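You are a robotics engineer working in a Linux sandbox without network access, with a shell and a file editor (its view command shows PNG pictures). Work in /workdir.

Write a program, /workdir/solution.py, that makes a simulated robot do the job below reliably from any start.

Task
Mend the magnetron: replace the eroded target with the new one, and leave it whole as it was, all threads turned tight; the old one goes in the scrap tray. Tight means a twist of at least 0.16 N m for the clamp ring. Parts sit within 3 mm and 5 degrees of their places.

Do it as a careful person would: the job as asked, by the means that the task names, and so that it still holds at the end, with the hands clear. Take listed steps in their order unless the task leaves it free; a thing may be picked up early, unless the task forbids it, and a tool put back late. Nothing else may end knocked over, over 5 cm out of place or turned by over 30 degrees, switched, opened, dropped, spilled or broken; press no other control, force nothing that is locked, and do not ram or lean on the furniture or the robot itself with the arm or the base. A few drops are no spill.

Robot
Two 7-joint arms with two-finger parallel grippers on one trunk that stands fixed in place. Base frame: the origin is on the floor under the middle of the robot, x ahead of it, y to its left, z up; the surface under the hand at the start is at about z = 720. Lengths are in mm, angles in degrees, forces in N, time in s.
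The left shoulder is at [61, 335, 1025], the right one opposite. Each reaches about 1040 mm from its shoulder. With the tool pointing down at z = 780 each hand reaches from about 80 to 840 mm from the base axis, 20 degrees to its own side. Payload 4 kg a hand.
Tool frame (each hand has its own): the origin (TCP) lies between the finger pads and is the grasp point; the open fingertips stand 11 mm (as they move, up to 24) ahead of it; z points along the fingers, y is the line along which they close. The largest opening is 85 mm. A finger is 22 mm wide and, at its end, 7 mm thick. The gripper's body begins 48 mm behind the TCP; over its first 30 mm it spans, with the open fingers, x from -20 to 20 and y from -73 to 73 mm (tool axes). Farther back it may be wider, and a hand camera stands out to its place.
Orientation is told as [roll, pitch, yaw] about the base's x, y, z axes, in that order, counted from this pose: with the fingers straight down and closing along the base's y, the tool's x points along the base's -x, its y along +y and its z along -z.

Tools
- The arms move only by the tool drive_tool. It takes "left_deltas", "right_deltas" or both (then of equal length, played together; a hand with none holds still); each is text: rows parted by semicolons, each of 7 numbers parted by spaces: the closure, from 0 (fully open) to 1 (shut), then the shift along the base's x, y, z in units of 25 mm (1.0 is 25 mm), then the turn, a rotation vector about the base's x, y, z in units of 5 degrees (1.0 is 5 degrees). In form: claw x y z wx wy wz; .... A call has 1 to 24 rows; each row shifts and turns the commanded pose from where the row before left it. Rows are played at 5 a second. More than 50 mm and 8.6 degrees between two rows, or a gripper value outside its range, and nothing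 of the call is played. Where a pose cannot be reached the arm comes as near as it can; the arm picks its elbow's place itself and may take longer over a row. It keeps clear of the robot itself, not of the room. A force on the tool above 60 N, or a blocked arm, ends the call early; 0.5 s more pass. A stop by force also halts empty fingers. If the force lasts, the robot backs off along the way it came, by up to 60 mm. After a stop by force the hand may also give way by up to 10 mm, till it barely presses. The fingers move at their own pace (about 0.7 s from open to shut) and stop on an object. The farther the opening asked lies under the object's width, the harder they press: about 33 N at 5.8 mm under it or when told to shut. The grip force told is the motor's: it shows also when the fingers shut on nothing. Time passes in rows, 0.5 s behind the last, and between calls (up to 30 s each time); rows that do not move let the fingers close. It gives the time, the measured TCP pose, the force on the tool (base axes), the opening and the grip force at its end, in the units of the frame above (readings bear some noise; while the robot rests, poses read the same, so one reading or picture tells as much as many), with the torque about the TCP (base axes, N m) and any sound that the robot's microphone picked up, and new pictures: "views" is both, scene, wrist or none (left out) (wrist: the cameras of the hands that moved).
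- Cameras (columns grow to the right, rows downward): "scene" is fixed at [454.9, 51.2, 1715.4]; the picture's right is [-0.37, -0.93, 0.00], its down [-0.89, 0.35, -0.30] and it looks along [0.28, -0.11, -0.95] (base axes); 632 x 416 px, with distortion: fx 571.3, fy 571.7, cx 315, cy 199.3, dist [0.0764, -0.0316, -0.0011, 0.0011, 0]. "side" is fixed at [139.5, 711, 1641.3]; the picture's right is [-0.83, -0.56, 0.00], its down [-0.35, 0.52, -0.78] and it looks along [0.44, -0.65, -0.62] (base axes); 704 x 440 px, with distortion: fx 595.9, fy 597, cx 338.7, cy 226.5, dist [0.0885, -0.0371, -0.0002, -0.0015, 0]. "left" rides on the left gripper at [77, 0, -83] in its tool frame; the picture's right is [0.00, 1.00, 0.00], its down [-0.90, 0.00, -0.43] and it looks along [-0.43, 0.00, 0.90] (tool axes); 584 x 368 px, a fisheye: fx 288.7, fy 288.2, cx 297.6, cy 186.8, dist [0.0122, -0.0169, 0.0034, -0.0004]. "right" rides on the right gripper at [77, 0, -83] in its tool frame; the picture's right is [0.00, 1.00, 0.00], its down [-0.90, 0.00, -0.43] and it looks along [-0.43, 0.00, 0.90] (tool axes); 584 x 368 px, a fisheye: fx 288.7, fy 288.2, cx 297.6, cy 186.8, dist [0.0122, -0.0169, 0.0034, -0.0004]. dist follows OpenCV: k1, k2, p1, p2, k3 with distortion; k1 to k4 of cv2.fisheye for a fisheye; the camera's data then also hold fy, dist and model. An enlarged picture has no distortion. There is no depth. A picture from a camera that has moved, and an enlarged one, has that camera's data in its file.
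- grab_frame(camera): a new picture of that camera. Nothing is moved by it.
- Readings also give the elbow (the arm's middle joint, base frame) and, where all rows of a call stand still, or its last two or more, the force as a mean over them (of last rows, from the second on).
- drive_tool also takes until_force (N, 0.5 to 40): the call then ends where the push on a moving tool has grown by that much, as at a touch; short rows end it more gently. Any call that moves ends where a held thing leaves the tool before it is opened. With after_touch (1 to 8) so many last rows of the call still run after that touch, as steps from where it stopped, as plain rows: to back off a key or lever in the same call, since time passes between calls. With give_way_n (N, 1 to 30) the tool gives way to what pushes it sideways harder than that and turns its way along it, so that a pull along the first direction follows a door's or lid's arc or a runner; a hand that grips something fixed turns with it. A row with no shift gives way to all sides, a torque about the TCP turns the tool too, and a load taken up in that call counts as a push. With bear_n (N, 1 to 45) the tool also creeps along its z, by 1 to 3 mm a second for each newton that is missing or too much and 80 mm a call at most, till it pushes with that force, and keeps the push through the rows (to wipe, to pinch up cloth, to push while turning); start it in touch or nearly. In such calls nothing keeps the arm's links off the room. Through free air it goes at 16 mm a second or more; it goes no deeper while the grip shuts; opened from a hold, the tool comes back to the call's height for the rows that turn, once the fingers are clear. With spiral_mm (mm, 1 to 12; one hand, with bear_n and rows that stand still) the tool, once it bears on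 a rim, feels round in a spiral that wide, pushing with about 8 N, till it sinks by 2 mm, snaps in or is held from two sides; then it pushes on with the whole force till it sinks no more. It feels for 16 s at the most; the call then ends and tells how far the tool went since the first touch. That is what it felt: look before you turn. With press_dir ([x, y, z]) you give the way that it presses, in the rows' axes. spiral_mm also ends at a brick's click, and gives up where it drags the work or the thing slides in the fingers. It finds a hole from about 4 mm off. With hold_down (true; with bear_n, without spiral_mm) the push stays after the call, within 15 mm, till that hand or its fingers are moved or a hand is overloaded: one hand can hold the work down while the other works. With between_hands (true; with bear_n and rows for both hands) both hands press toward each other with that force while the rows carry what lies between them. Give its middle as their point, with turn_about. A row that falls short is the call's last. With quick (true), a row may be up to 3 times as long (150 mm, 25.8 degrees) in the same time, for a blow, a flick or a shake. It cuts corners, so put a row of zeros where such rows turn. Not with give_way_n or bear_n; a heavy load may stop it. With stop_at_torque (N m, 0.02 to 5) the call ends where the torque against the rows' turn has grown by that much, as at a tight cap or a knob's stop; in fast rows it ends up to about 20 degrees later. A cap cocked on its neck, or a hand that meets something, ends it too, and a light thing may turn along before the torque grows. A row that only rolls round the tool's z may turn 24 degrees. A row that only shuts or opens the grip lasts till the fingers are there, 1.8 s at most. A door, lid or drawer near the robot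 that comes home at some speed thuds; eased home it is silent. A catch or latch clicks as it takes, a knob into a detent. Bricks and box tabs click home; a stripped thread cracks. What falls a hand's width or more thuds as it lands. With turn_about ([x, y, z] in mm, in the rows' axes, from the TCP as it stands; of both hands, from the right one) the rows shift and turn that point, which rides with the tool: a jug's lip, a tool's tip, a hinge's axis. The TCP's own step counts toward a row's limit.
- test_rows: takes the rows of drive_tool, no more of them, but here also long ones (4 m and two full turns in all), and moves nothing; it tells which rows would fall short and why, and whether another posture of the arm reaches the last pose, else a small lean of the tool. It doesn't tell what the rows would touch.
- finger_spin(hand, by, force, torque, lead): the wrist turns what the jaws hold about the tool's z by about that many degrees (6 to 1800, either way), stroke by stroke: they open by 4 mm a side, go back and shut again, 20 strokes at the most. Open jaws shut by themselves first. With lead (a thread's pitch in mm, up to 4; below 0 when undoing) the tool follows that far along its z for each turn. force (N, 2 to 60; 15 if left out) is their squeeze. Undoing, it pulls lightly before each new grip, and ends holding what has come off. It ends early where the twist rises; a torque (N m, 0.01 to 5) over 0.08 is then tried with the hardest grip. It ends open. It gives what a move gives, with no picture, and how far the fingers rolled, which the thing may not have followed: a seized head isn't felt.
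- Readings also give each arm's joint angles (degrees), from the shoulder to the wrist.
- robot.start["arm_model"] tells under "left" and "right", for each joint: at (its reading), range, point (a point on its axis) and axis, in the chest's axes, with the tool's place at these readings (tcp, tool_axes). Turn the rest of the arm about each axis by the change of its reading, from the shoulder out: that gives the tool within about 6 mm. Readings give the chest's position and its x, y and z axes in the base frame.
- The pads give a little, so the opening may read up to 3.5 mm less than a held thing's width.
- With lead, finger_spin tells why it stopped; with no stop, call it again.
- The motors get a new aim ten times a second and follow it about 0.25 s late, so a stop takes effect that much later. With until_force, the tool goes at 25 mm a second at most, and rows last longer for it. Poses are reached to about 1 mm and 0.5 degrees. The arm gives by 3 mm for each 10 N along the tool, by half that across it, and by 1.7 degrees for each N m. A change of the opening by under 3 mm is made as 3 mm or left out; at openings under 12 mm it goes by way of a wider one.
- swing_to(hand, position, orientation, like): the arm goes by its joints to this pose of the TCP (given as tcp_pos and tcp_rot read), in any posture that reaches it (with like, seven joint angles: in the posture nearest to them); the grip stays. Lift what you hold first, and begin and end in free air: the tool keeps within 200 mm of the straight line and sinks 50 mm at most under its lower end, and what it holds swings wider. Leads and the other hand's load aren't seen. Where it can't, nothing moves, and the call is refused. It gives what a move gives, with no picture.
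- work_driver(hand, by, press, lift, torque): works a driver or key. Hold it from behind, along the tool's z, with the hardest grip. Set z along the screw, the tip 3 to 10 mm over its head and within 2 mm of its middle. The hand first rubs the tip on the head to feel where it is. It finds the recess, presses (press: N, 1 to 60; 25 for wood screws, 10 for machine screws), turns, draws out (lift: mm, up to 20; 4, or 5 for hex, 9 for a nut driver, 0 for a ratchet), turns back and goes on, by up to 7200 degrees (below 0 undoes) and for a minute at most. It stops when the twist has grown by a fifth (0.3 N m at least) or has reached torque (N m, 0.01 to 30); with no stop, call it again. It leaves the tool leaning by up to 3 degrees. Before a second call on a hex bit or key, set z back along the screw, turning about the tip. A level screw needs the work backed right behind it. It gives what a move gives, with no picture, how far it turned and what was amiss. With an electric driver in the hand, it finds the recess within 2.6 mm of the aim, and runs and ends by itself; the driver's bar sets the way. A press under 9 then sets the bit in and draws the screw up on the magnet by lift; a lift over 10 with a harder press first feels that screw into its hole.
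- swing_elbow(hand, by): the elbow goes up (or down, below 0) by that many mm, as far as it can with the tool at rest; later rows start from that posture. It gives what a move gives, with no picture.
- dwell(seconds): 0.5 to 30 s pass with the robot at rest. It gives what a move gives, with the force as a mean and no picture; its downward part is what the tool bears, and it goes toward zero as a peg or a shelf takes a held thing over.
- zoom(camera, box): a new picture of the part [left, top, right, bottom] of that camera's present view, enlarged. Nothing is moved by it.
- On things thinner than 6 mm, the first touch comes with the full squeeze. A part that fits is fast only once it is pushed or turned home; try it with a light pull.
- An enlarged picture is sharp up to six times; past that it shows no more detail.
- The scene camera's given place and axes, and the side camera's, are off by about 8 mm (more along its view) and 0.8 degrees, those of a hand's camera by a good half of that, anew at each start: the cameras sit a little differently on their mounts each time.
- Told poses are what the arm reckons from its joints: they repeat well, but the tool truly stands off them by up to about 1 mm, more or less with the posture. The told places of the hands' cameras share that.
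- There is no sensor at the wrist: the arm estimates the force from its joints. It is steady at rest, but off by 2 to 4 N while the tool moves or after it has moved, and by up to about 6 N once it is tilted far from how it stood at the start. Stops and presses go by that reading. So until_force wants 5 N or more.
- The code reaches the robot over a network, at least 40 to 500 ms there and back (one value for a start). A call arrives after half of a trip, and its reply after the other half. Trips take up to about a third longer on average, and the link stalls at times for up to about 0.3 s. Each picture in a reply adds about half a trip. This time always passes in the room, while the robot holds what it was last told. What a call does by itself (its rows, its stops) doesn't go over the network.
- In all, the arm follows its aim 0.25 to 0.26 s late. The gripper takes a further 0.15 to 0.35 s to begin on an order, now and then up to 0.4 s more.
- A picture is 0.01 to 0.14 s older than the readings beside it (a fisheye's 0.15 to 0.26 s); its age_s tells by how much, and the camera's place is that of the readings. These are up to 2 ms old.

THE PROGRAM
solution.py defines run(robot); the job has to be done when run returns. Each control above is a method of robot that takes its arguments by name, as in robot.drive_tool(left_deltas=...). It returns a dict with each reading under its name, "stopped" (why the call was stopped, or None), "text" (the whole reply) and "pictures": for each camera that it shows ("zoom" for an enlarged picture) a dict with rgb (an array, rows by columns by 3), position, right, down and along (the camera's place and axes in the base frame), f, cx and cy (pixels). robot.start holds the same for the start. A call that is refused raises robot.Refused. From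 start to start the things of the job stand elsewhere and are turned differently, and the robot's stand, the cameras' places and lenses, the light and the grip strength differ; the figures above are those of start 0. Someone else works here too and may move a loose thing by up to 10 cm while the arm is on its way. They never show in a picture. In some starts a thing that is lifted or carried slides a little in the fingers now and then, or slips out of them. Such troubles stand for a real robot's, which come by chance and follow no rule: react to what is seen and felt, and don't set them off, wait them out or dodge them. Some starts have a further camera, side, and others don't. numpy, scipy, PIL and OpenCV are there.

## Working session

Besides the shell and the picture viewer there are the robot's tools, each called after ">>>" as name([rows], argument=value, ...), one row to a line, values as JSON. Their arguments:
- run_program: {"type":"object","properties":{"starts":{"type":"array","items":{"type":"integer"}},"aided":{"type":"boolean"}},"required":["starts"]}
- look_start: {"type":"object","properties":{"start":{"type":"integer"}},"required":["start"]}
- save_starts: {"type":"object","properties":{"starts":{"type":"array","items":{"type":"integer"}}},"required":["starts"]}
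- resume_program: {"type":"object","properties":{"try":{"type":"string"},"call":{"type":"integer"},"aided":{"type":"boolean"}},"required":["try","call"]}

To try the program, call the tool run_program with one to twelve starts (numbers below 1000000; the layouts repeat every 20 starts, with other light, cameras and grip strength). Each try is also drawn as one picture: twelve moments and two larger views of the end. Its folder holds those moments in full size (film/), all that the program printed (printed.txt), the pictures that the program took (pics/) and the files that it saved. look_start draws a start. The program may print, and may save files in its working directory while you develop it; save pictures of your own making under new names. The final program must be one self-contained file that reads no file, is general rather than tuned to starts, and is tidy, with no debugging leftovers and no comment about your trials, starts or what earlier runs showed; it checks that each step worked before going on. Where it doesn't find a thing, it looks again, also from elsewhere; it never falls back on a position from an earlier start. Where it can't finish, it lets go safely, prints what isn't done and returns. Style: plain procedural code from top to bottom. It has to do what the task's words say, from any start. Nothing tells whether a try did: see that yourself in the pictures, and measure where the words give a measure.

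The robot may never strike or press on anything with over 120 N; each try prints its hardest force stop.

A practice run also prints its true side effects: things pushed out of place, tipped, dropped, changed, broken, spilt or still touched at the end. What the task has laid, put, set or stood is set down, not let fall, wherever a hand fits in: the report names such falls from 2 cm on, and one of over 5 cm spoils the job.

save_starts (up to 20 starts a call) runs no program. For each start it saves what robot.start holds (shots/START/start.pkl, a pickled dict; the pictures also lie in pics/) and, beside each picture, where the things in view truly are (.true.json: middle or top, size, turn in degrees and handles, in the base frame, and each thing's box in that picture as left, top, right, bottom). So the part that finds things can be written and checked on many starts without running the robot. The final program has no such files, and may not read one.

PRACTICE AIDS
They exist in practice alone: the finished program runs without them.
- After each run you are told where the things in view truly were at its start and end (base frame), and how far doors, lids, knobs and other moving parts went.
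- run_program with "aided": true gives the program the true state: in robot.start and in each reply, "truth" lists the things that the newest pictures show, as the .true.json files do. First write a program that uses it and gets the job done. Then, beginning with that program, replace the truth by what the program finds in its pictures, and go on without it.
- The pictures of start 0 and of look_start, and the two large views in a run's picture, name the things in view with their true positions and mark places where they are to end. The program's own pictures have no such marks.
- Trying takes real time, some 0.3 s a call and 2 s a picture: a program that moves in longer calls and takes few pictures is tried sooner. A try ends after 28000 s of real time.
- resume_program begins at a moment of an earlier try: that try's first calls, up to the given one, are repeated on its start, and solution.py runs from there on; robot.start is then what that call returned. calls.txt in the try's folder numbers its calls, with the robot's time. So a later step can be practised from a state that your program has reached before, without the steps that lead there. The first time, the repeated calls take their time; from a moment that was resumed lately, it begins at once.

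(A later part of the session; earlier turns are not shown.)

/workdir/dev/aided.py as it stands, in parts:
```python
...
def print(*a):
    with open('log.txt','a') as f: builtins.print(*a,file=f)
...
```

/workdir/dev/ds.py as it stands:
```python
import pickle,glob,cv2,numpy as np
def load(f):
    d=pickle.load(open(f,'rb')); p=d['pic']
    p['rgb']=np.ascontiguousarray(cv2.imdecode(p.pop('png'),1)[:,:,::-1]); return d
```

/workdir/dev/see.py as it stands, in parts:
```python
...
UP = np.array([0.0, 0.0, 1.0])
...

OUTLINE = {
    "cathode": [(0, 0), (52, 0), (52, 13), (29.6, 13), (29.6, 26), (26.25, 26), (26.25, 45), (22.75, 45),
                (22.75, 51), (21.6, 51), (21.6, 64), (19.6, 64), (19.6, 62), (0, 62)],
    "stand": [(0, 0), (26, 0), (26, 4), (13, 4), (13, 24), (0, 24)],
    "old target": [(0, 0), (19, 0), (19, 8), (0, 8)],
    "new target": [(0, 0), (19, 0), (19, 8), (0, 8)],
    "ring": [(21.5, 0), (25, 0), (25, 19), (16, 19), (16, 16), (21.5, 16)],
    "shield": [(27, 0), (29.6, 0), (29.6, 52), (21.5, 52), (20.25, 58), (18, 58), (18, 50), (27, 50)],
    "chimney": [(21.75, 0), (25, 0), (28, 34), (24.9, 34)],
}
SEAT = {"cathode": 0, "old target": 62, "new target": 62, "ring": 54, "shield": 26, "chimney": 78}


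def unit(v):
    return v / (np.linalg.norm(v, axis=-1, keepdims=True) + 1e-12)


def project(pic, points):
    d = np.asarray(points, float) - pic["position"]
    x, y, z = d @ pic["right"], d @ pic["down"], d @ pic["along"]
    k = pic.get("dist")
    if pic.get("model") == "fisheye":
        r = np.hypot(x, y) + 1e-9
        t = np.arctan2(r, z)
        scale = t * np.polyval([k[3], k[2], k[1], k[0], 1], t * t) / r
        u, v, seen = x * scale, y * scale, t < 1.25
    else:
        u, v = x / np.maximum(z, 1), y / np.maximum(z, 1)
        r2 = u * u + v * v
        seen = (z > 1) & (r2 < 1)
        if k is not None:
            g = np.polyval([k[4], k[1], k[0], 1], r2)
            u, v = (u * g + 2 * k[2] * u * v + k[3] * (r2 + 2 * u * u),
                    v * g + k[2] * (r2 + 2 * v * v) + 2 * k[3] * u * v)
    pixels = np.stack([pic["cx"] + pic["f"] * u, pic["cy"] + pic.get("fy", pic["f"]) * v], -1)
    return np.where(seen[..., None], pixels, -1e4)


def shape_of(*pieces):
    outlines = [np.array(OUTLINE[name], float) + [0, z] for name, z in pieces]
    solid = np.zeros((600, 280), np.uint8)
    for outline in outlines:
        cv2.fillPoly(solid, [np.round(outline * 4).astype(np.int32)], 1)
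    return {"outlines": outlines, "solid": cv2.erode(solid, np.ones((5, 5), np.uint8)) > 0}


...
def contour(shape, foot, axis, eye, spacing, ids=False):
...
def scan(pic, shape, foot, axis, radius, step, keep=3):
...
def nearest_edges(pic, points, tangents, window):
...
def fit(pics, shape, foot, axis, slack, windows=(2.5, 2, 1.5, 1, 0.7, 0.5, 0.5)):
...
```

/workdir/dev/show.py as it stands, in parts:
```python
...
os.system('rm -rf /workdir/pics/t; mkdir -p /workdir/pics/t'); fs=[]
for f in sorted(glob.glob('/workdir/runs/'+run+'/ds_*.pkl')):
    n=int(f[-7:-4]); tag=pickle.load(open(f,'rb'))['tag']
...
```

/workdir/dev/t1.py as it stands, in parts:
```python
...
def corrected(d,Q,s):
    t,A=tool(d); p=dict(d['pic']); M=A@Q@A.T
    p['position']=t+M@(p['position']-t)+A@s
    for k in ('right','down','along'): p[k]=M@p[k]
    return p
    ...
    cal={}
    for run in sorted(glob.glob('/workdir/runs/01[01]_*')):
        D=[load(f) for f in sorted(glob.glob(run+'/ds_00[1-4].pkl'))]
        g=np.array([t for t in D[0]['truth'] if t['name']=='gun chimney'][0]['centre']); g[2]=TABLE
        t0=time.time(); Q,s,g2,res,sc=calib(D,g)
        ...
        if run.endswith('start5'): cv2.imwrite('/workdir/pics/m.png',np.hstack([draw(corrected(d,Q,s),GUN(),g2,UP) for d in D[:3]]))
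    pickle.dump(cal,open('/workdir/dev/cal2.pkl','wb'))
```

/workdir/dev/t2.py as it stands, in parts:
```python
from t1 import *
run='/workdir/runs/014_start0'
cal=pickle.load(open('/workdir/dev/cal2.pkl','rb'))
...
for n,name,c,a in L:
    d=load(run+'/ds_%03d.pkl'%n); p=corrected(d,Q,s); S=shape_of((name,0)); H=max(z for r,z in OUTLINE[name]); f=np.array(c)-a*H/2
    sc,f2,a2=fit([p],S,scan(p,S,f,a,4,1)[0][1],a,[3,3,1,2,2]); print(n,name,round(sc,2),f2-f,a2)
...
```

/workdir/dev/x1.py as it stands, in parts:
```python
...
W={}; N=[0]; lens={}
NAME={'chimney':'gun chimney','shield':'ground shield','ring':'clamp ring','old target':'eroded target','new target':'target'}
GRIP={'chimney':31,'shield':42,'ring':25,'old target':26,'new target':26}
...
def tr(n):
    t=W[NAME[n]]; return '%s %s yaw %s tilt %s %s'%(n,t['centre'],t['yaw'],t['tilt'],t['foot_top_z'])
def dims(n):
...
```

View /workdir/pics/m.png

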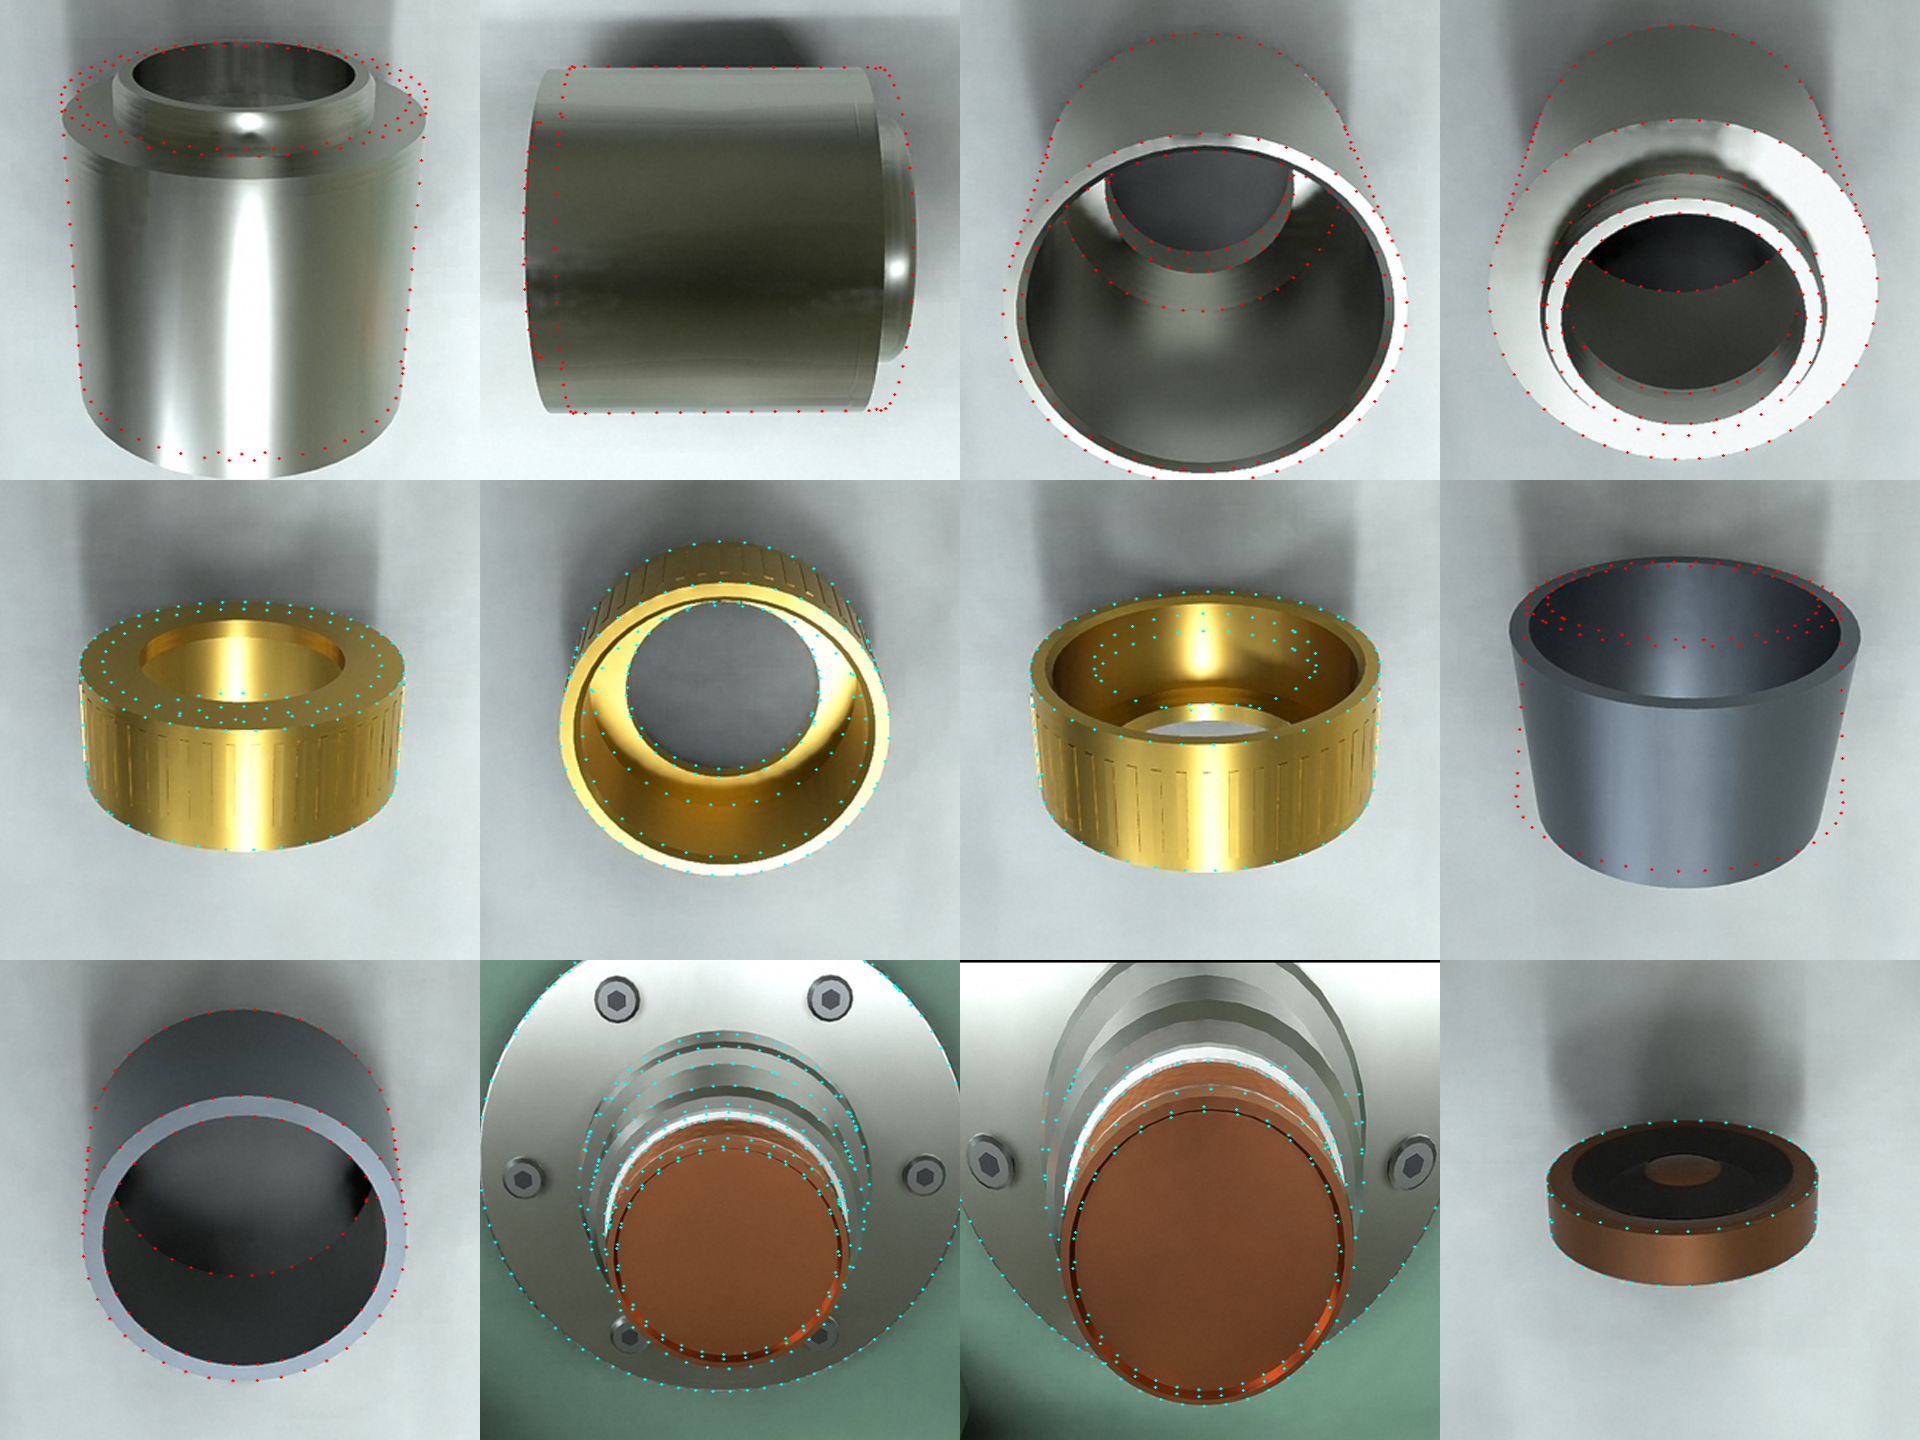

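```bash
cd /workdir/dev; cat > t3.py <<'E'
from t1 import *
import see, collections
O=see.OUTLINE
O['shield']=[(27.7,0),(29.6,0),(29.6,52),(21.4,52),(21.4,56.5),(20.25,58),(18,58),(18,50),(26.7,50),(26.7,1.2)]
O['ring']=[(22.7,0),(25,0),(25,19),(16,19),(16,16),(21.7,16),(21.7,1.2)]
O['cathode']=[(0,0),(51.7,0),(51.7,13),(29.6,13),(29.6,26),(26.25,26),(26.25,45),(22.75,45),(22.75,51),(21.6,51),(21.6,64),(20.2,64),(19.2,62),(0,62)]
cal=pickle.load(open('cal2.pkl','rb'))
NAME={'gun chimney':'chimney','ground shield':'shield','clamp ring':'ring','eroded target':'old target','target':'new target'}
Y=np.array([0,1,0.]); items=[]
def add(f,pieces,foot,axis,run): items.append([f,pieces,np.array(foot,float),axis,run])
for run,(Q,s,g,h) in cal.items():
    for f in sorted(glob.glob(run+'/ds_*.pkl')):
        d=pickle.load(open(f,'rb'))
        if d['hand']!=h: continue
        w=d['tag'].split(' ',1); T={t['name']:t for t in d['truth']}
        if w[0] in('pick','placed','held') and w[1] in T and w[1] in NAME and T[w[1]]['tilt']<1:
            t=T[w[1]]; n=NAME[w[1]]; foot=np.r_[t['centre'][:2],t['foot_top_z'][0]]
            if w[0]=='held' or np.linalg.norm(foot[:2]-g[:2])>20: add(f,[(n,0)],foot,UP,run)
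            elif abs(foot[2]-720-SEAT[n])<.6 and run[-1] in '0257':
                L=['cathode','old target','ring','shield','chimney']; L=L[:L.index(n.replace('new','old'))+1]; add(f,[(k,SEAT[k]) for k in L],g,UP,run)
run='/workdir/runs/014_start0'; cy=lambda s:unit(s*Y+UP*.087)
for ns,name,c,a in [((30,31,32),'shield',[364,-81,749.6],Y),((41,42,43),'shield',[359,-102,749.6],-Y),((36,37),'shield',[361,-81,749],-UP),((53,54,55),'ring',[364,-81,745],Y),((59,60),'ring',[360,-83,729.5],-UP),((64,65,66),'ring',[358,-65,729.5],-UP),((70,),'ring',[356,-83,745],-Y),((8,9,10),'chimney',[364,-80,746.4],cy(1)),((19,20,21),'chimney',[359,-94,746.4],cy(-1)),((14,15),'chimney',[360,-81,737],-UP),((84,85),'cathode',[600,-40,752],UP),((75,76,77),'old target',[355,-80,739],Y)]:
    for n in ns:
        for rep in range(3): add(run+'/ds_%03d.pkl'%n,[(name,0)],np.array(c)-a*max(z for r,z in O[name])/2,a,run)
print(len(items))
acc=collections.defaultdict(list); poses=collections.defaultdict(list)
for f,pieces,foot,axis,run in items:
    d=load(f); Q,s,g,h=cal[run]; p=corrected(d,Q,s); S=shape_of(*pieces)
    sc,f2,a2=fit([p],S,scan(p,S,foot,axis,3,1)[0][1],axis,[3,3,1.5,1,1])
    poses[(d['tag'].split()[0][:6],pieces[-1][0],len(pieces))].append(np.r_[sc,f2-foot,np.degrees(a2-axis)[:2]])
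    P,T,ids=contour(S,f2,a2,p['position'],2.5,True); px,nm,off,st,scale=nearest_edges(p,P,T,.7)
    rad=unit((P-f2)-((P-f2)@a2)[:,None]*a2)
    jr=((project(p,P+.01*rad)-px)*nm).sum(1)*100; jz=((project(p,P+.01*a2)-px)*nm).sum(1)*100
    for name,z0 in pieces:
        for k,(r,z) in enumerate(O[name]):
            for sil in (0,1):
                m=(abs(ids[:,0]-r)<1e-6)&(abs(ids[:,1]-z-z0)<1e-6)&(ids[:,2]==sil)
                if m.any(): acc[(name.replace('new','old'),r,z,sil)].append(np.c_[jr[m]/scale,jz[m]/scale,off[m]/scale,st[m]])
for k,v in sorted(poses.items()): v=np.array(v); print(k,len(v),'mean',v.mean(0),'sd',v.std(0),'min sc %.2f'%v[:,0].min())
for k,v in sorted(acc.items()):
    v=np.concatenate(v); x=np.zeros(2)
    for it in range(10):
        w=np.sqrt(v[:,3]/(1+((v[:,2]-v[:,:2]@x)/.15)**2)); x=np.linalg.lstsq(np.r_[v[:,:2]*w[:,None],np.eye(2)*.7],np.r_[v[:,2]*w,0,0],rcond=None)[0]
    print(k,len(v),'dr,dz',x,'strength %.2f'%v[:,3].mean(),'mad %.2f'%np.median(abs(v[:,2]-v[:,:2]@x)[v[:,3]>.3]))
E
time python3 t3.py
```

```text
316
('bare', 'cathode', 1) 6 mean [ 0.41  0.41  0.63 -0.42 -0.53  0.13] sd [0.11 0.27 0.13 0.11 0.08 0.1 ] min sc 0.30
('held', 'chimney', 1) 25 mean [ 0.67  0.14  0.09  0.43  0.08 -0.  ] sd [0.03 0.32 0.6  0.34 0.05 0.12] min sc 0.61
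('held', 'new target', 1) 8 mean [ 0.68  0.37 -0.08 -0.32 -0.03 -0.17] sd [0.02 0.52 0.7  0.3  0.14 0.13] min sc 0.65
('held', 'old target', 1) 10 mean [ 0.61  0.35 -0.02 -0.33 -0.09 -0.04] sd [0.03 0.59 0.65 0.31 0.33 0.15] min sc 0.58
('held', 'ring', 1) 25 mean [ 0.7  -0.23 -0.06  0.88  0.18 -0.04] sd [0.02 0.31 0.63 0.4  0.14 0.12] min sc 0.66
('held', 'shield', 1) 27 mean [ 0.47 -0.45 -0.01  0.78  0.26 -0.01] sd [0.04 0.36 0.69 0.4  0.1  0.09] min sc 0.39
('pick', 'chimney', 1) 13 mean [ 0.68  0.11 -0.02  0.06  0.06 -0.03] sd [0.02 0.4  0.53 0.22 0.08 0.06] min sc 0.65
('pick', 'chimney', 5) 6 mean [ 0.58 -0.24  0.07  0.24  0.15  0.1 ] sd [0.03 0.35 0.25 0.25 0.09 0.09] min sc 0.54
('pick', 'new target', 1) 8 mean [ 0.73  0.46 -0.02 -0.76 -0.02  0.17] sd [0.01 0.39 0.73 0.22 0.07 0.08] min sc 0.70
('pick', 'old target', 1) 1 mean [ 0.71  0.27  1.5  -0.35  0.31  0.1 ] sd [0. 0. 0. 0. 0. 0.] min sc 0.71
('pick', 'old target', 2) 5 mean [ 0.46 -0.02  0.01  0.15 -0.11 -0.09] sd [0.02 0.14 0.23 0.25 0.12 0.13] min sc 0.43
('pick', 'ring', 1) 14 mean [ 0.65 -0.16 -0.13  0.49  0.37  0.  ] sd [0.13 0.46 0.85 0.29 0.14 0.06] min sc 0.19
('pick', 'shield', 1) 14 mean [ 0.52 -0.7   0.09  0.66  0.65  0.01] sd [0.04 0.37 0.53 0.16 0.11 0.06] min sc 0.42
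('pick', 'shield', 4) 5 mean [ 0.53 -0.28 -0.22  0.52  0.14  0.12] sd [0.02 0.08 0.23 0.27 0.06 0.03] min sc 0.50
('placed', 'chimney', 1) 14 mean [ 0.67  0.02 -0.14 -0.1   0.09 -0.01] sd [0.02 0.4  0.58 0.27 0.08 0.09] min sc 0.64
('placed', 'chimney', 5) 5 mean [ 0.51 -0.08 -0.61  0.04  0.21  0.21] sd [0.01 0.23 0.33 0.25 0.15 0.19] min sc 0.50
('placed', 'old target', 1) 11 mean [ 0.68  0.16 -0.13 -0.47  0.05 -0.12] sd [0.02 0.34 0.65 0.21 0.22 0.17] min sc 0.64
('placed', 'old target', 2) 3 mean [ 0.44 -0.05 -0.12 -0.29 -0.25  0.07] sd [0.01 0.44 0.44 0.23 0.11 0.1 ] min sc 0.42
('placed', 'ring', 1) 13 mean [ 0.68 -0.24  0.02  0.37  0.44  0.02] sd [0.02 0.56 0.77 0.44 0.08 0.08] min sc 0.64
('placed', 'shield', 1) 14 mean [ 0.53 -0.77 -0.08  0.44  0.68  0.02] sd [0.03 0.48 0.54 0.3  0.07 0.07] min sc 0.47
('placed', 'shield', 4) 5 mean [ 0.48 -0.3  -0.24  0.47  0.32 -0.15] sd [0.02 0.28 0.44 0.24 0.17 0.1 ] min sc 0.45
('turned', 'chimney', 1) 24 mean [ 0.72  0.3   0.66 -0.13  0.4   0.01] sd [0.05 0.25 0.44 0.28 0.27 0.04] min sc 0.65
('turned', 'old target', 1) 9 mean [ 0.63  0.43  0.49 -0.25 -0.19 -0.  ] sd [0.04 0.22 0.17 0.24 0.14 0.  ] min sc 0.57
('turned', 'ring', 1) 27 mean [ 0.63  0.45  1.24  0.71 -0.13 -0.01] sd [0.03 0.37 0.51 0.31 0.22 0.1 ] min sc 0.57
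('turned', 'shield', 1) 24 mean [ 0.53  0.26  1.09  0.22  0.12 -0.01] sd [0.07 0.31 0.38 0.32 0.28 0.03] min sc 0.42
('cathode', 19.2, 62, 0) 491 dr,dz [0.16 0.56] strength 0.83 mad 0.09
('cathode', 20.2, 64, 0) 567 dr,dz [-0.17  0.21] strength 0.81 mad 0.06
('cathode', 21.6, 51, 0) 361 dr,dz [0.08 0.11] strength 0.93 mad 0.07
('cathode', 21.6, 51, 1) 140 dr,dz [-0.02 -0.  ] strength 0.87 mad 0.07
('cathode', 21.6, 64, 0) 711 dr,dz [-0.01 -0.72] strength 0.77 mad 0.18
('cathode', 22.75, 45, 0) 370 dr,dz [-0.23  1.57] strength 0.57 mad 0.14
('cathode', 22.75, 45, 1) 56 dr,dz [-0.11  0.  ] strength 0.93 mad 0.04
('cathode', 22.75, 51, 0) 426 dr,dz [-0.03 -1.33] strength 0.83 mad 0.07
('cathode', 26.25, 26, 0) 391 dr,dz [-0.12  0.27] strength 0.50 mad 0.08
('cathode', 26.25, 26, 1) 224 dr,dz [-0.14  0.  ] strength 0.66 mad 0.16
('cathode', 26.25, 45, 0) 593 dr,dz [-0.12 -0.23] strength 0.65 mad 0.06
('cathode', 29.6, 13, 0) 1119 dr,dz [ 0.15 -1.18] strength 0.66 mad 0.17
('cathode', 29.6, 13, 1) 350 dr,dz [-0.26 -0.  ] strength 0.66 mad 0.25
('cathode', 29.6, 26, 0) 1981 dr,dz [0.01 0.24] strength 0.74 mad 0.16
('cathode', 29.6, 26, 1) 882 dr,dz [ 0.03 -0.  ] strength 0.63 mad 0.13
('cathode', 51.7, 0, 0) 1274 dr,dz [-0.17  1.14] strength 0.54 mad 0.30
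('cathode', 51.7, 0, 1) 320 dr,dz [0.08 0.  ] strength 0.94 mad 0.08
('cathode', 51.7, 13, 0) 3523 dr,dz [0.05 0.3 ] strength 0.74 mad 0.13
('chimney', 21.75, 0, 0) 2003 dr,dz [ 0.11 -0.05] strength 0.74 mad 0.04
('chimney', 24.9, 34, 0) 4893 dr,dz [-0.02  0.03] strength 0.84 mad 0.03
('chimney', 25, 0, 0) 2605 dr,dz [-0.   -0.08] strength 0.70 mad 0.06
('chimney', 25, 0, 1) 2436 dr,dz [-0.04  0.  ] strength 0.70 mad 0.10
('chimney', 28, 34, 0) 5673 dr,dz [-0.01 -0.01] strength 0.74 mad 0.04
('old target', 19, 0, 0) 1306 dr,dz [0.01 0.08] strength 0.80 mad 0.12
('old target', 19, 0, 1) 330 dr,dz [ 0.01 -0.  ] strength 0.86 mad 0.18
('old target', 19, 8, 0) 2577 dr,dz [ 0.   -0.07] strength 0.83 mad 0.11
('ring', 16, 16, 0) 2604 dr,dz [-0.06  0.16] strength 0.72 mad 0.07
('ring', 16, 19, 0) 3275 dr,dz [-0.01  0.06] strength 0.83 mad 0.05
('ring', 21.7, 1.2, 0) 1920 dr,dz [ 0.14 -0.17] strength 0.80 mad 0.03
('ring', 21.7, 16, 0) 534 dr,dz [0.09 0.1 ] strength 0.70 mad 0.05
('ring', 22.7, 0, 0) 1953 dr,dz [ 0.09 -0.14] strength 0.85 mad 0.08
('ring', 25, 0, 0) 2882 dr,dz [-0.06 -0.09] strength 0.77 mad 0.10
('ring', 25, 0, 1) 1280 dr,dz [ 0.11 -0.  ] strength 0.75 mad 0.18
('ring', 25, 19, 0) 4184 dr,dz [-0.01  0.03] strength 0.78 mad 0.05
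('shield', 18, 50, 0) 2130 dr,dz [-0.08 -0.93] strength 0.63 mad 0.06
('shield', 18, 58, 0) 3776 dr,dz [0.03 0.34] strength 0.80 mad 0.05
('shield', 20.25, 58, 0) 4141 dr,dz [0.05 0.32] strength 0.64 mad 0.07
('shield', 21.4, 52, 0) 1760 dr,dz [-0.05 -0.13] strength 0.74 mad 0.07
('shield', 21.4, 56.5, 0) 4297 dr,dz [ 0.01 -0.02] strength 0.53 mad 0.27
('shield', 26.7, 1.2, 0) 1115 dr,dz [-0.07  0.12] strength 0.82 mad 0.06
('shield', 26.7, 50, 0) 201 dr,dz [-0.02 -0.24] strength 0.38 mad 0.04
('shield', 27.7, 0, 0) 1188 dr,dz [-0.02 -0.19] strength 0.81 mad 0.10
('shield', 29.6, 0, 0) 4437 dr,dz [-0.01 -0.06] strength 0.68 mad 0.09
('shield', 29.6, 0, 1) 4200 dr,dz [-0.04 -0.  ] strength 0.67 mad 0.09
('shield', 29.6, 52, 0) 6231 dr,dz [ 0.04 -0.15] strength 0.72 mad 0.07
real	0m16.602s
user	0m15.658s
sys	0m1.128s
```

```bash
cd /workdir/dev; python3 - <<'E'
import re
s=open('see.py').read()
a=s.index('OUTLINE = {'); b=s.index('SEAT =')
s=s[:a]+'''OUTLINE = {
    "cathode": [(0, 0), (51.75, 0), (51.75, 13), (29.9, 13), (29.9, 26), (26.1, 26), (26.1, 45), (22.6, 45),
                (22.6, 50), (21.6, 50), (21.6, 63.6), (20, 64), (19.3, 62.4), (0, 62.4)],
    "stand": [(0, 0), (26, 0), (26, 4), (13, 4), (13, 24), (0, 24)],
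    "old target": [(0, 0), (18.95, 0), (18.95, 8), (0, 8)],
    "new target": [(0, 0), (18.95, 0), (18.95, 8), (0, 8)],
    "ring": [(22.85, 0), (25, 0), (25, 19.4), (16, 19.4), (16, 16.4), (21.85, 16.4), (21.85, 1.1)],
    "shield": [(27.7, 0), (29.6, 0), (29.6, 52), (21.4, 52), (21.4, 56), (20.3, 58.5), (18, 58.5), (18, 49.3),
               (26.65, 49.3), (26.65, 1.4)],
    "chimney": [(21.85, 0), (25, 0), (28, 34), (24.9, 34)],
}
'''+s[b:]
open('see.py','w').write(s)
s=open('t3.py').read()
s='\n'.join(l for l in s.split('\n') if not l.startswith("O['"))
open('t3.py','w').write(s)
s=open('t1.py').read()
s=s.replace("runs/01[01]_*","runs/01[014]_*")
open('t1.py','w').write(s)
E
python3 t1.py; python3 t3.py
```

```text
0_start1 r s [-0.91  3.53 -4.22] rot [-0.36  0.04  0.  ] g [-0.17 -0.13] res [0.24 0.25 0.28] [0.58 0.58 0.55 0.56] 1.4s
0_start2 l s [-3.05  1.48 -7.19] rot [-0.27 -0.14  0.  ] g [ 0.53 -0.55] res [0.18 0.34 0.14] [0.58 0.61 0.61 0.6 ] 1.5s
0_start3 r s [ 0.74  4.18 -7.46] rot [-0.02 -0.19  0.  ] g [ 0.14 -0.  ] res [0.05 0.08 0.27] [0.59 0.61 0.61 0.59] 1.5s
1_start0 r s [ 0.83 -1.56 -1.52] rot [-0.37  0.19 -0.  ] g [0.4  0.69] res [0.27 0.21 0.64] [0.61 0.61 0.62 0.61] 1.5s
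_start10 l s [ 5.57 -4.07  1.77] rot [-0.03 -0.26 -0.  ] g [-0.06  0.35] res [0.47 0.63 0.4 ] [0.55 0.55 0.57 0.55] 1.5s
_start11 r s [-1.79 -2.82  2.76] rot [-0.19  0.32 -0.  ] g [ 0.14 -0.63] res [0.13 0.19 0.24] [0.62 0.61 0.61 0.63] 1.5s
_start12 r s [-5.79 -1.    0.2 ] rot [-0.37  0.14 -0.  ] g [-0.24 -0.38] res [0.85 0.51 0.52] [0.59 0.59 0.57 0.57] 1.5s
_start13 l s [ 5.76  1.33 -9.57] rot [ 0.46 -0.34  0.  ] g [-0.26  0.17] res [0.2  0.15 0.13] [0.61 0.6  0.62 0.62] 1.5s
_start14 r s [ 2.45 -1.07 -3.78] rot [ 0.23 -0.18  0.  ] g [ 0.46 -0.06] res [0.44 0.64 0.76] [0.59 0.62 0.62 0.63] 1.5s
1_start4 r s [-4.16  6.46  6.91] rot [-0.1  -0.26  0.  ] g [0.29 0.22] res [0.45 0.44 0.16] [0.63 0.65 0.65 0.6 ] 1.5s
1_start5 r s [-6.58 -1.47  4.36] rot [-0.03  0.06 -0.  ] g [0.48 0.01] res [0.28 0.61 1.51] [0.63 0.63 0.64 0.62] 1.5s
1_start6 l s [-0.12 -2.12 -2.77] rot [ 0.09 -0.55 -0.  ] g [0.28 0.08] res [0.39 0.22 0.56] [0.6  0.63 0.6  0.61] 1.5s
1_start7 l s [-2.92 -1.7  -1.35] rot [-0.44 -0.28 -0.  ] g [0.29 0.06] res [0.45 0.23 0.35] [0.63 0.63 0.63 0.63] 1.6s
1_start8 r s [-0.76  0.22  0.37] rot [ 0.1   0.43 -0.  ] g [-0.26 -0.55] res [0.39 0.62 0.83] [0.57 0.59 0.59 0.57] 1.6s
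1_start9 l s [2.36 8.35 4.27] rot [0.1  0.03 0.  ] g [0.26 0.05] res [0.17 0.28 1.17] [0.61 0.59 0.63 0.61] 1.6s
4_start0 r s [ 0.72 -1.57 -1.42] rot [-0.38  0.14 -0.  ] g [0.42 0.92] res [0.18 0.14 0.34] [0.61 0.61 0.62 0.6 ] 1.8s
4_start6 l s [-0.04 -1.45 -2.38] rot [ 0.12 -0.55  0.  ] g [0.47 0.12] res [0.76 0.73 1.69] [0.6  0.63 0.62 0.6 ] 1.5s
316
('bare', 'cathode', 1) 6 mean [ 0.48  0.33  0.58 -0.17 -0.51  0.16] sd [0.08 0.35 0.3  0.15 0.06 0.05] min sc 0.41
('held', 'chimney', 1) 25 mean [ 0.68  0.06  0.07  0.49  0.08 -0.03] sd [0.03 0.31 0.59 0.34 0.06 0.12] min sc 0.62
('held', 'new target', 1) 8 mean [ 0.67  0.27 -0.04 -0.14  0.09 -0.08] sd [0.02 0.53 0.68 0.3  0.23 0.11] min sc 0.64
('held', 'old target', 1) 10 mean [ 0.61  0.22 -0.06 -0.15 -0.17 -0.03] sd [0.03 0.55 0.62 0.28 0.31 0.08] min sc 0.57
('held', 'ring', 1) 25 mean [ 0.7  -0.03 -0.08  0.39 -0.15 -0.06] sd [0.03 0.3  0.62 0.39 0.13 0.11] min sc 0.65
('held', 'shield', 1) 27 mean [ 0.62 -0.34 -0.01  0.69  0.07 -0.04] sd [0.03 0.36 0.67 0.44 0.11 0.09] min sc 0.55
('pick', 'chimney', 1) 13 mean [ 0.69  0.1  -0.02  0.12  0.06 -0.04] sd [0.02 0.42 0.52 0.22 0.05 0.06] min sc 0.66
('pick', 'chimney', 5) 6 mean [ 0.59 -0.06  0.16  0.12  0.06  0.06] sd [0.03 0.5  0.28 0.26 0.13 0.07] min sc 0.55
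('pick', 'new target', 1) 8 mean [ 0.73  0.34 -0.01 -0.49 -0.07  0.19] sd [0.01 0.39 0.71 0.23 0.06 0.07] min sc 0.71
('pick', 'old target', 1) 1 mean [ 0.72  0.11  1.49 -0.03  0.26  0.06] sd [0. 0. 0. 0. 0. 0.] min sc 0.72
('pick', 'old target', 2) 5 mean [ 0.52 -0.06 -0.06  0.42 -0.26 -0.01] sd [0.01 0.1  0.25 0.27 0.09 0.03] min sc 0.50
('pick', 'ring', 1) 14 mean [ 0.65 -0.03 -0.13  0.07  0.14 -0.01] sd [0.13 0.46 0.84 0.26 0.09 0.05] min sc 0.19
('pick', 'shield', 1) 14 mean [ 0.57 -0.56  0.11  0.53  0.45 -0.01] sd [0.03 0.39 0.52 0.16 0.12 0.05] min sc 0.50
('pick', 'shield', 4) 5 mean [ 0.56  0.06 -0.19  0.32 -0.12  0.09] sd [0.02 0.1  0.26 0.26 0.08 0.04] min sc 0.53
('placed', 'chimney', 1) 14 mean [ 0.68  0.01 -0.13 -0.04  0.09 -0.03] sd [0.02 0.42 0.57 0.27 0.06 0.09] min sc 0.65
('placed', 'chimney', 5) 5 mean [ 0.51  0.16 -0.5   0.06  0.09  0.15] sd [0.01 0.22 0.37 0.3  0.17 0.18] min sc 0.50
('placed', 'old target', 1) 11 mean [ 0.68  0.05 -0.14 -0.23 -0.01 -0.14] sd [0.03 0.35 0.62 0.18 0.21 0.17] min sc 0.64
('placed', 'old target', 2) 3 mean [ 0.51 -0.1  -0.15 -0.02 -0.33  0.09] sd [0.02 0.4  0.41 0.17 0.1  0.05] min sc 0.48
('placed', 'ring', 1) 13 mean [ 0.68 -0.1   0.02 -0.06  0.2   0.01] sd [0.02 0.56 0.76 0.45 0.09 0.08] min sc 0.64
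('placed', 'shield', 1) 14 mean [ 0.58 -0.63 -0.06  0.27  0.48 -0.01] sd [0.02 0.5  0.53 0.32 0.09 0.07] min sc 0.54
('placed', 'shield', 4) 5 mean [ 0.51 -0.01 -0.19  0.37  0.08 -0.2 ] sd [0.01 0.26 0.49 0.27 0.18 0.11] min sc 0.49
('turned', 'chimney', 1) 24 mean [ 0.73  0.31  0.63 -0.15  0.4   0.01] sd [0.05 0.26 0.45 0.3  0.27 0.04] min sc 0.66
('turned', 'old target', 1) 9 mean [ 0.64  0.43  0.51 -0.12 -0.19 -0.  ] sd [0.04 0.22 0.17 0.18 0.12 0.  ] min sc 0.58
('turned', 'ring', 1) 27 mean [ 0.69  0.49  1.07 -0.02 -0.09 -0.04] sd [0.02 0.36 0.47 0.32 0.24 0.14] min sc 0.65
('turned', 'shield', 1) 24 mean [ 0.59  0.25  1.08  0.17  0.13 -0.  ] sd [0.04 0.27 0.31 0.26 0.27 0.02] min sc 0.54
('cathode', 19.3, 62.4, 0) 496 dr,dz [0.02 0.14] strength 0.84 mad 0.09
('cathode', 20, 64, 0) 556 dr,dz [-0.01  0.17] strength 0.82 mad 0.07
('cathode', 21.6, 50, 0) 360 dr,dz [-0.    1.08] strength 0.93 mad 0.06
('cathode', 21.6, 50, 1) 140 dr,dz [-0.07  0.  ] strength 0.93 mad 0.06
('cathode', 21.6, 63.6, 0) 659 dr,dz [-0.03 -0.47] strength 0.78 mad 0.13
('cathode', 22.6, 45, 0) 394 dr,dz [-0.14  1.82] strength 0.65 mad 0.13
('cathode', 22.6, 50, 0) 409 dr,dz [ 0.04 -0.41] strength 0.84 mad 0.06
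('cathode', 26.1, 26, 0) 396 dr,dz [-0.04  0.4 ] strength 0.49 mad 0.07
('cathode', 26.1, 26, 1) 224 dr,dz [-0.08  0.  ] strength 0.67 mad 0.18
('cathode', 26.1, 45, 0) 585 dr,dz [-0.04 -0.09] strength 0.67 mad 0.05
('cathode', 29.9, 13, 0) 1087 dr,dz [0.18 0.31] strength 0.63 mad 0.12
('cathode', 29.9, 13, 1) 350 dr,dz [ 0.05 -0.  ] strength 0.62 mad 0.28
('cathode', 29.9, 26, 0) 1362 dr,dz [0.01 0.84] strength 0.71 mad 0.21
('cathode', 51.75, 0, 0) 1319 dr,dz [-0.19  1.35] strength 0.54 mad 0.30
('cathode', 51.75, 0, 1) 320 dr,dz [ 0.05 -0.  ] strength 0.94 mad 0.07
('cathode', 51.75, 13, 0) 3557 dr,dz [0.03 0.33] strength 0.74 mad 0.13
('chimney', 21.85, 0, 0) 2013 dr,dz [ 0.03 -0.04] strength 0.75 mad 0.03
('chimney', 24.9, 34, 0) 4893 dr,dz [-0.01  0.04] strength 0.84 mad 0.03
('chimney', 25, 0, 0) 2605 dr,dz [-0.   -0.08] strength 0.70 mad 0.05
('chimney', 25, 0, 1) 2436 dr,dz [-0.04  0.  ] strength 0.70 mad 0.09
('chimney', 28, 34, 0) 5673 dr,dz [-0.   -0.01] strength 0.74 mad 0.04
('old target', 18.95, 0, 0) 1292 dr,dz [0.04 0.07] strength 0.80 mad 0.12
('old target', 18.95, 0, 1) 330 dr,dz [0.01 0.  ] strength 0.86 mad 0.19
('old target', 18.95, 8, 0) 2577 dr,dz [-0.   -0.04] strength 0.83 mad 0.11
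('ring', 16, 16.4, 0) 2609 dr,dz [-0.01 -0.  ] strength 0.72 mad 0.06
('ring', 16, 19.4, 0) 3279 dr,dz [-0.01  0.01] strength 0.82 mad 0.05
('ring', 21.85, 1.1, 0) 1909 dr,dz [0.06 0.04] strength 0.80 mad 0.04
('ring', 21.85, 16.4, 0) 519 dr,dz [ 0.04 -0.03] strength 0.71 mad 0.05
('ring', 22.85, 0, 0) 1947 dr,dz [ 0.02 -0.04] strength 0.85 mad 0.07
('ring', 25, 0, 0) 2880 dr,dz [-0.03  0.02] strength 0.77 mad 0.06
('ring', 25, 0, 1) 1248 dr,dz [ 0.12 -0.  ] strength 0.77 mad 0.20
('ring', 25, 19.4, 0) 4170 dr,dz [-0.   -0.03] strength 0.78 mad 0.04
('shield', 18, 49.3, 0) 2082 dr,dz [-0.01 -0.23] strength 0.73 mad 0.04
('shield', 18, 58.5, 0) 3771 dr,dz [0.01 0.05] strength 0.82 mad 0.04
('shield', 20.3, 58.5, 0) 4224 dr,dz [-0.01  0.03] strength 0.65 mad 0.06
('shield', 21.4, 52, 0) 1767 dr,dz [-0.08  0.06] strength 0.74 mad 0.06
('shield', 21.4, 56, 0) 3763 dr,dz [ 0.12 -0.08] strength 0.56 mad 0.23
('shield', 26.65, 1.4, 0) 1093 dr,dz [-0.03 -0.01] strength 0.84 mad 0.05
('shield', 26.65, 49.3, 0) 195 dr,dz [-0.12 -0.05] strength 0.39 mad 0.05
('shield', 27.7, 0, 0) 1175 dr,dz [-0.04 -0.13] strength 0.83 mad 0.11
('shield', 29.6, 0, 0) 3744 dr,dz [ 0.   -0.04] strength 0.66 mad 0.08
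('shield', 29.6, 0, 1) 4200 dr,dz [-0.03  0.  ] strength 0.68 mad 0.08
('shield', 29.6, 52, 0) 6228 dr,dz [0.03 0.02] strength 0.72 mad 0.05
```

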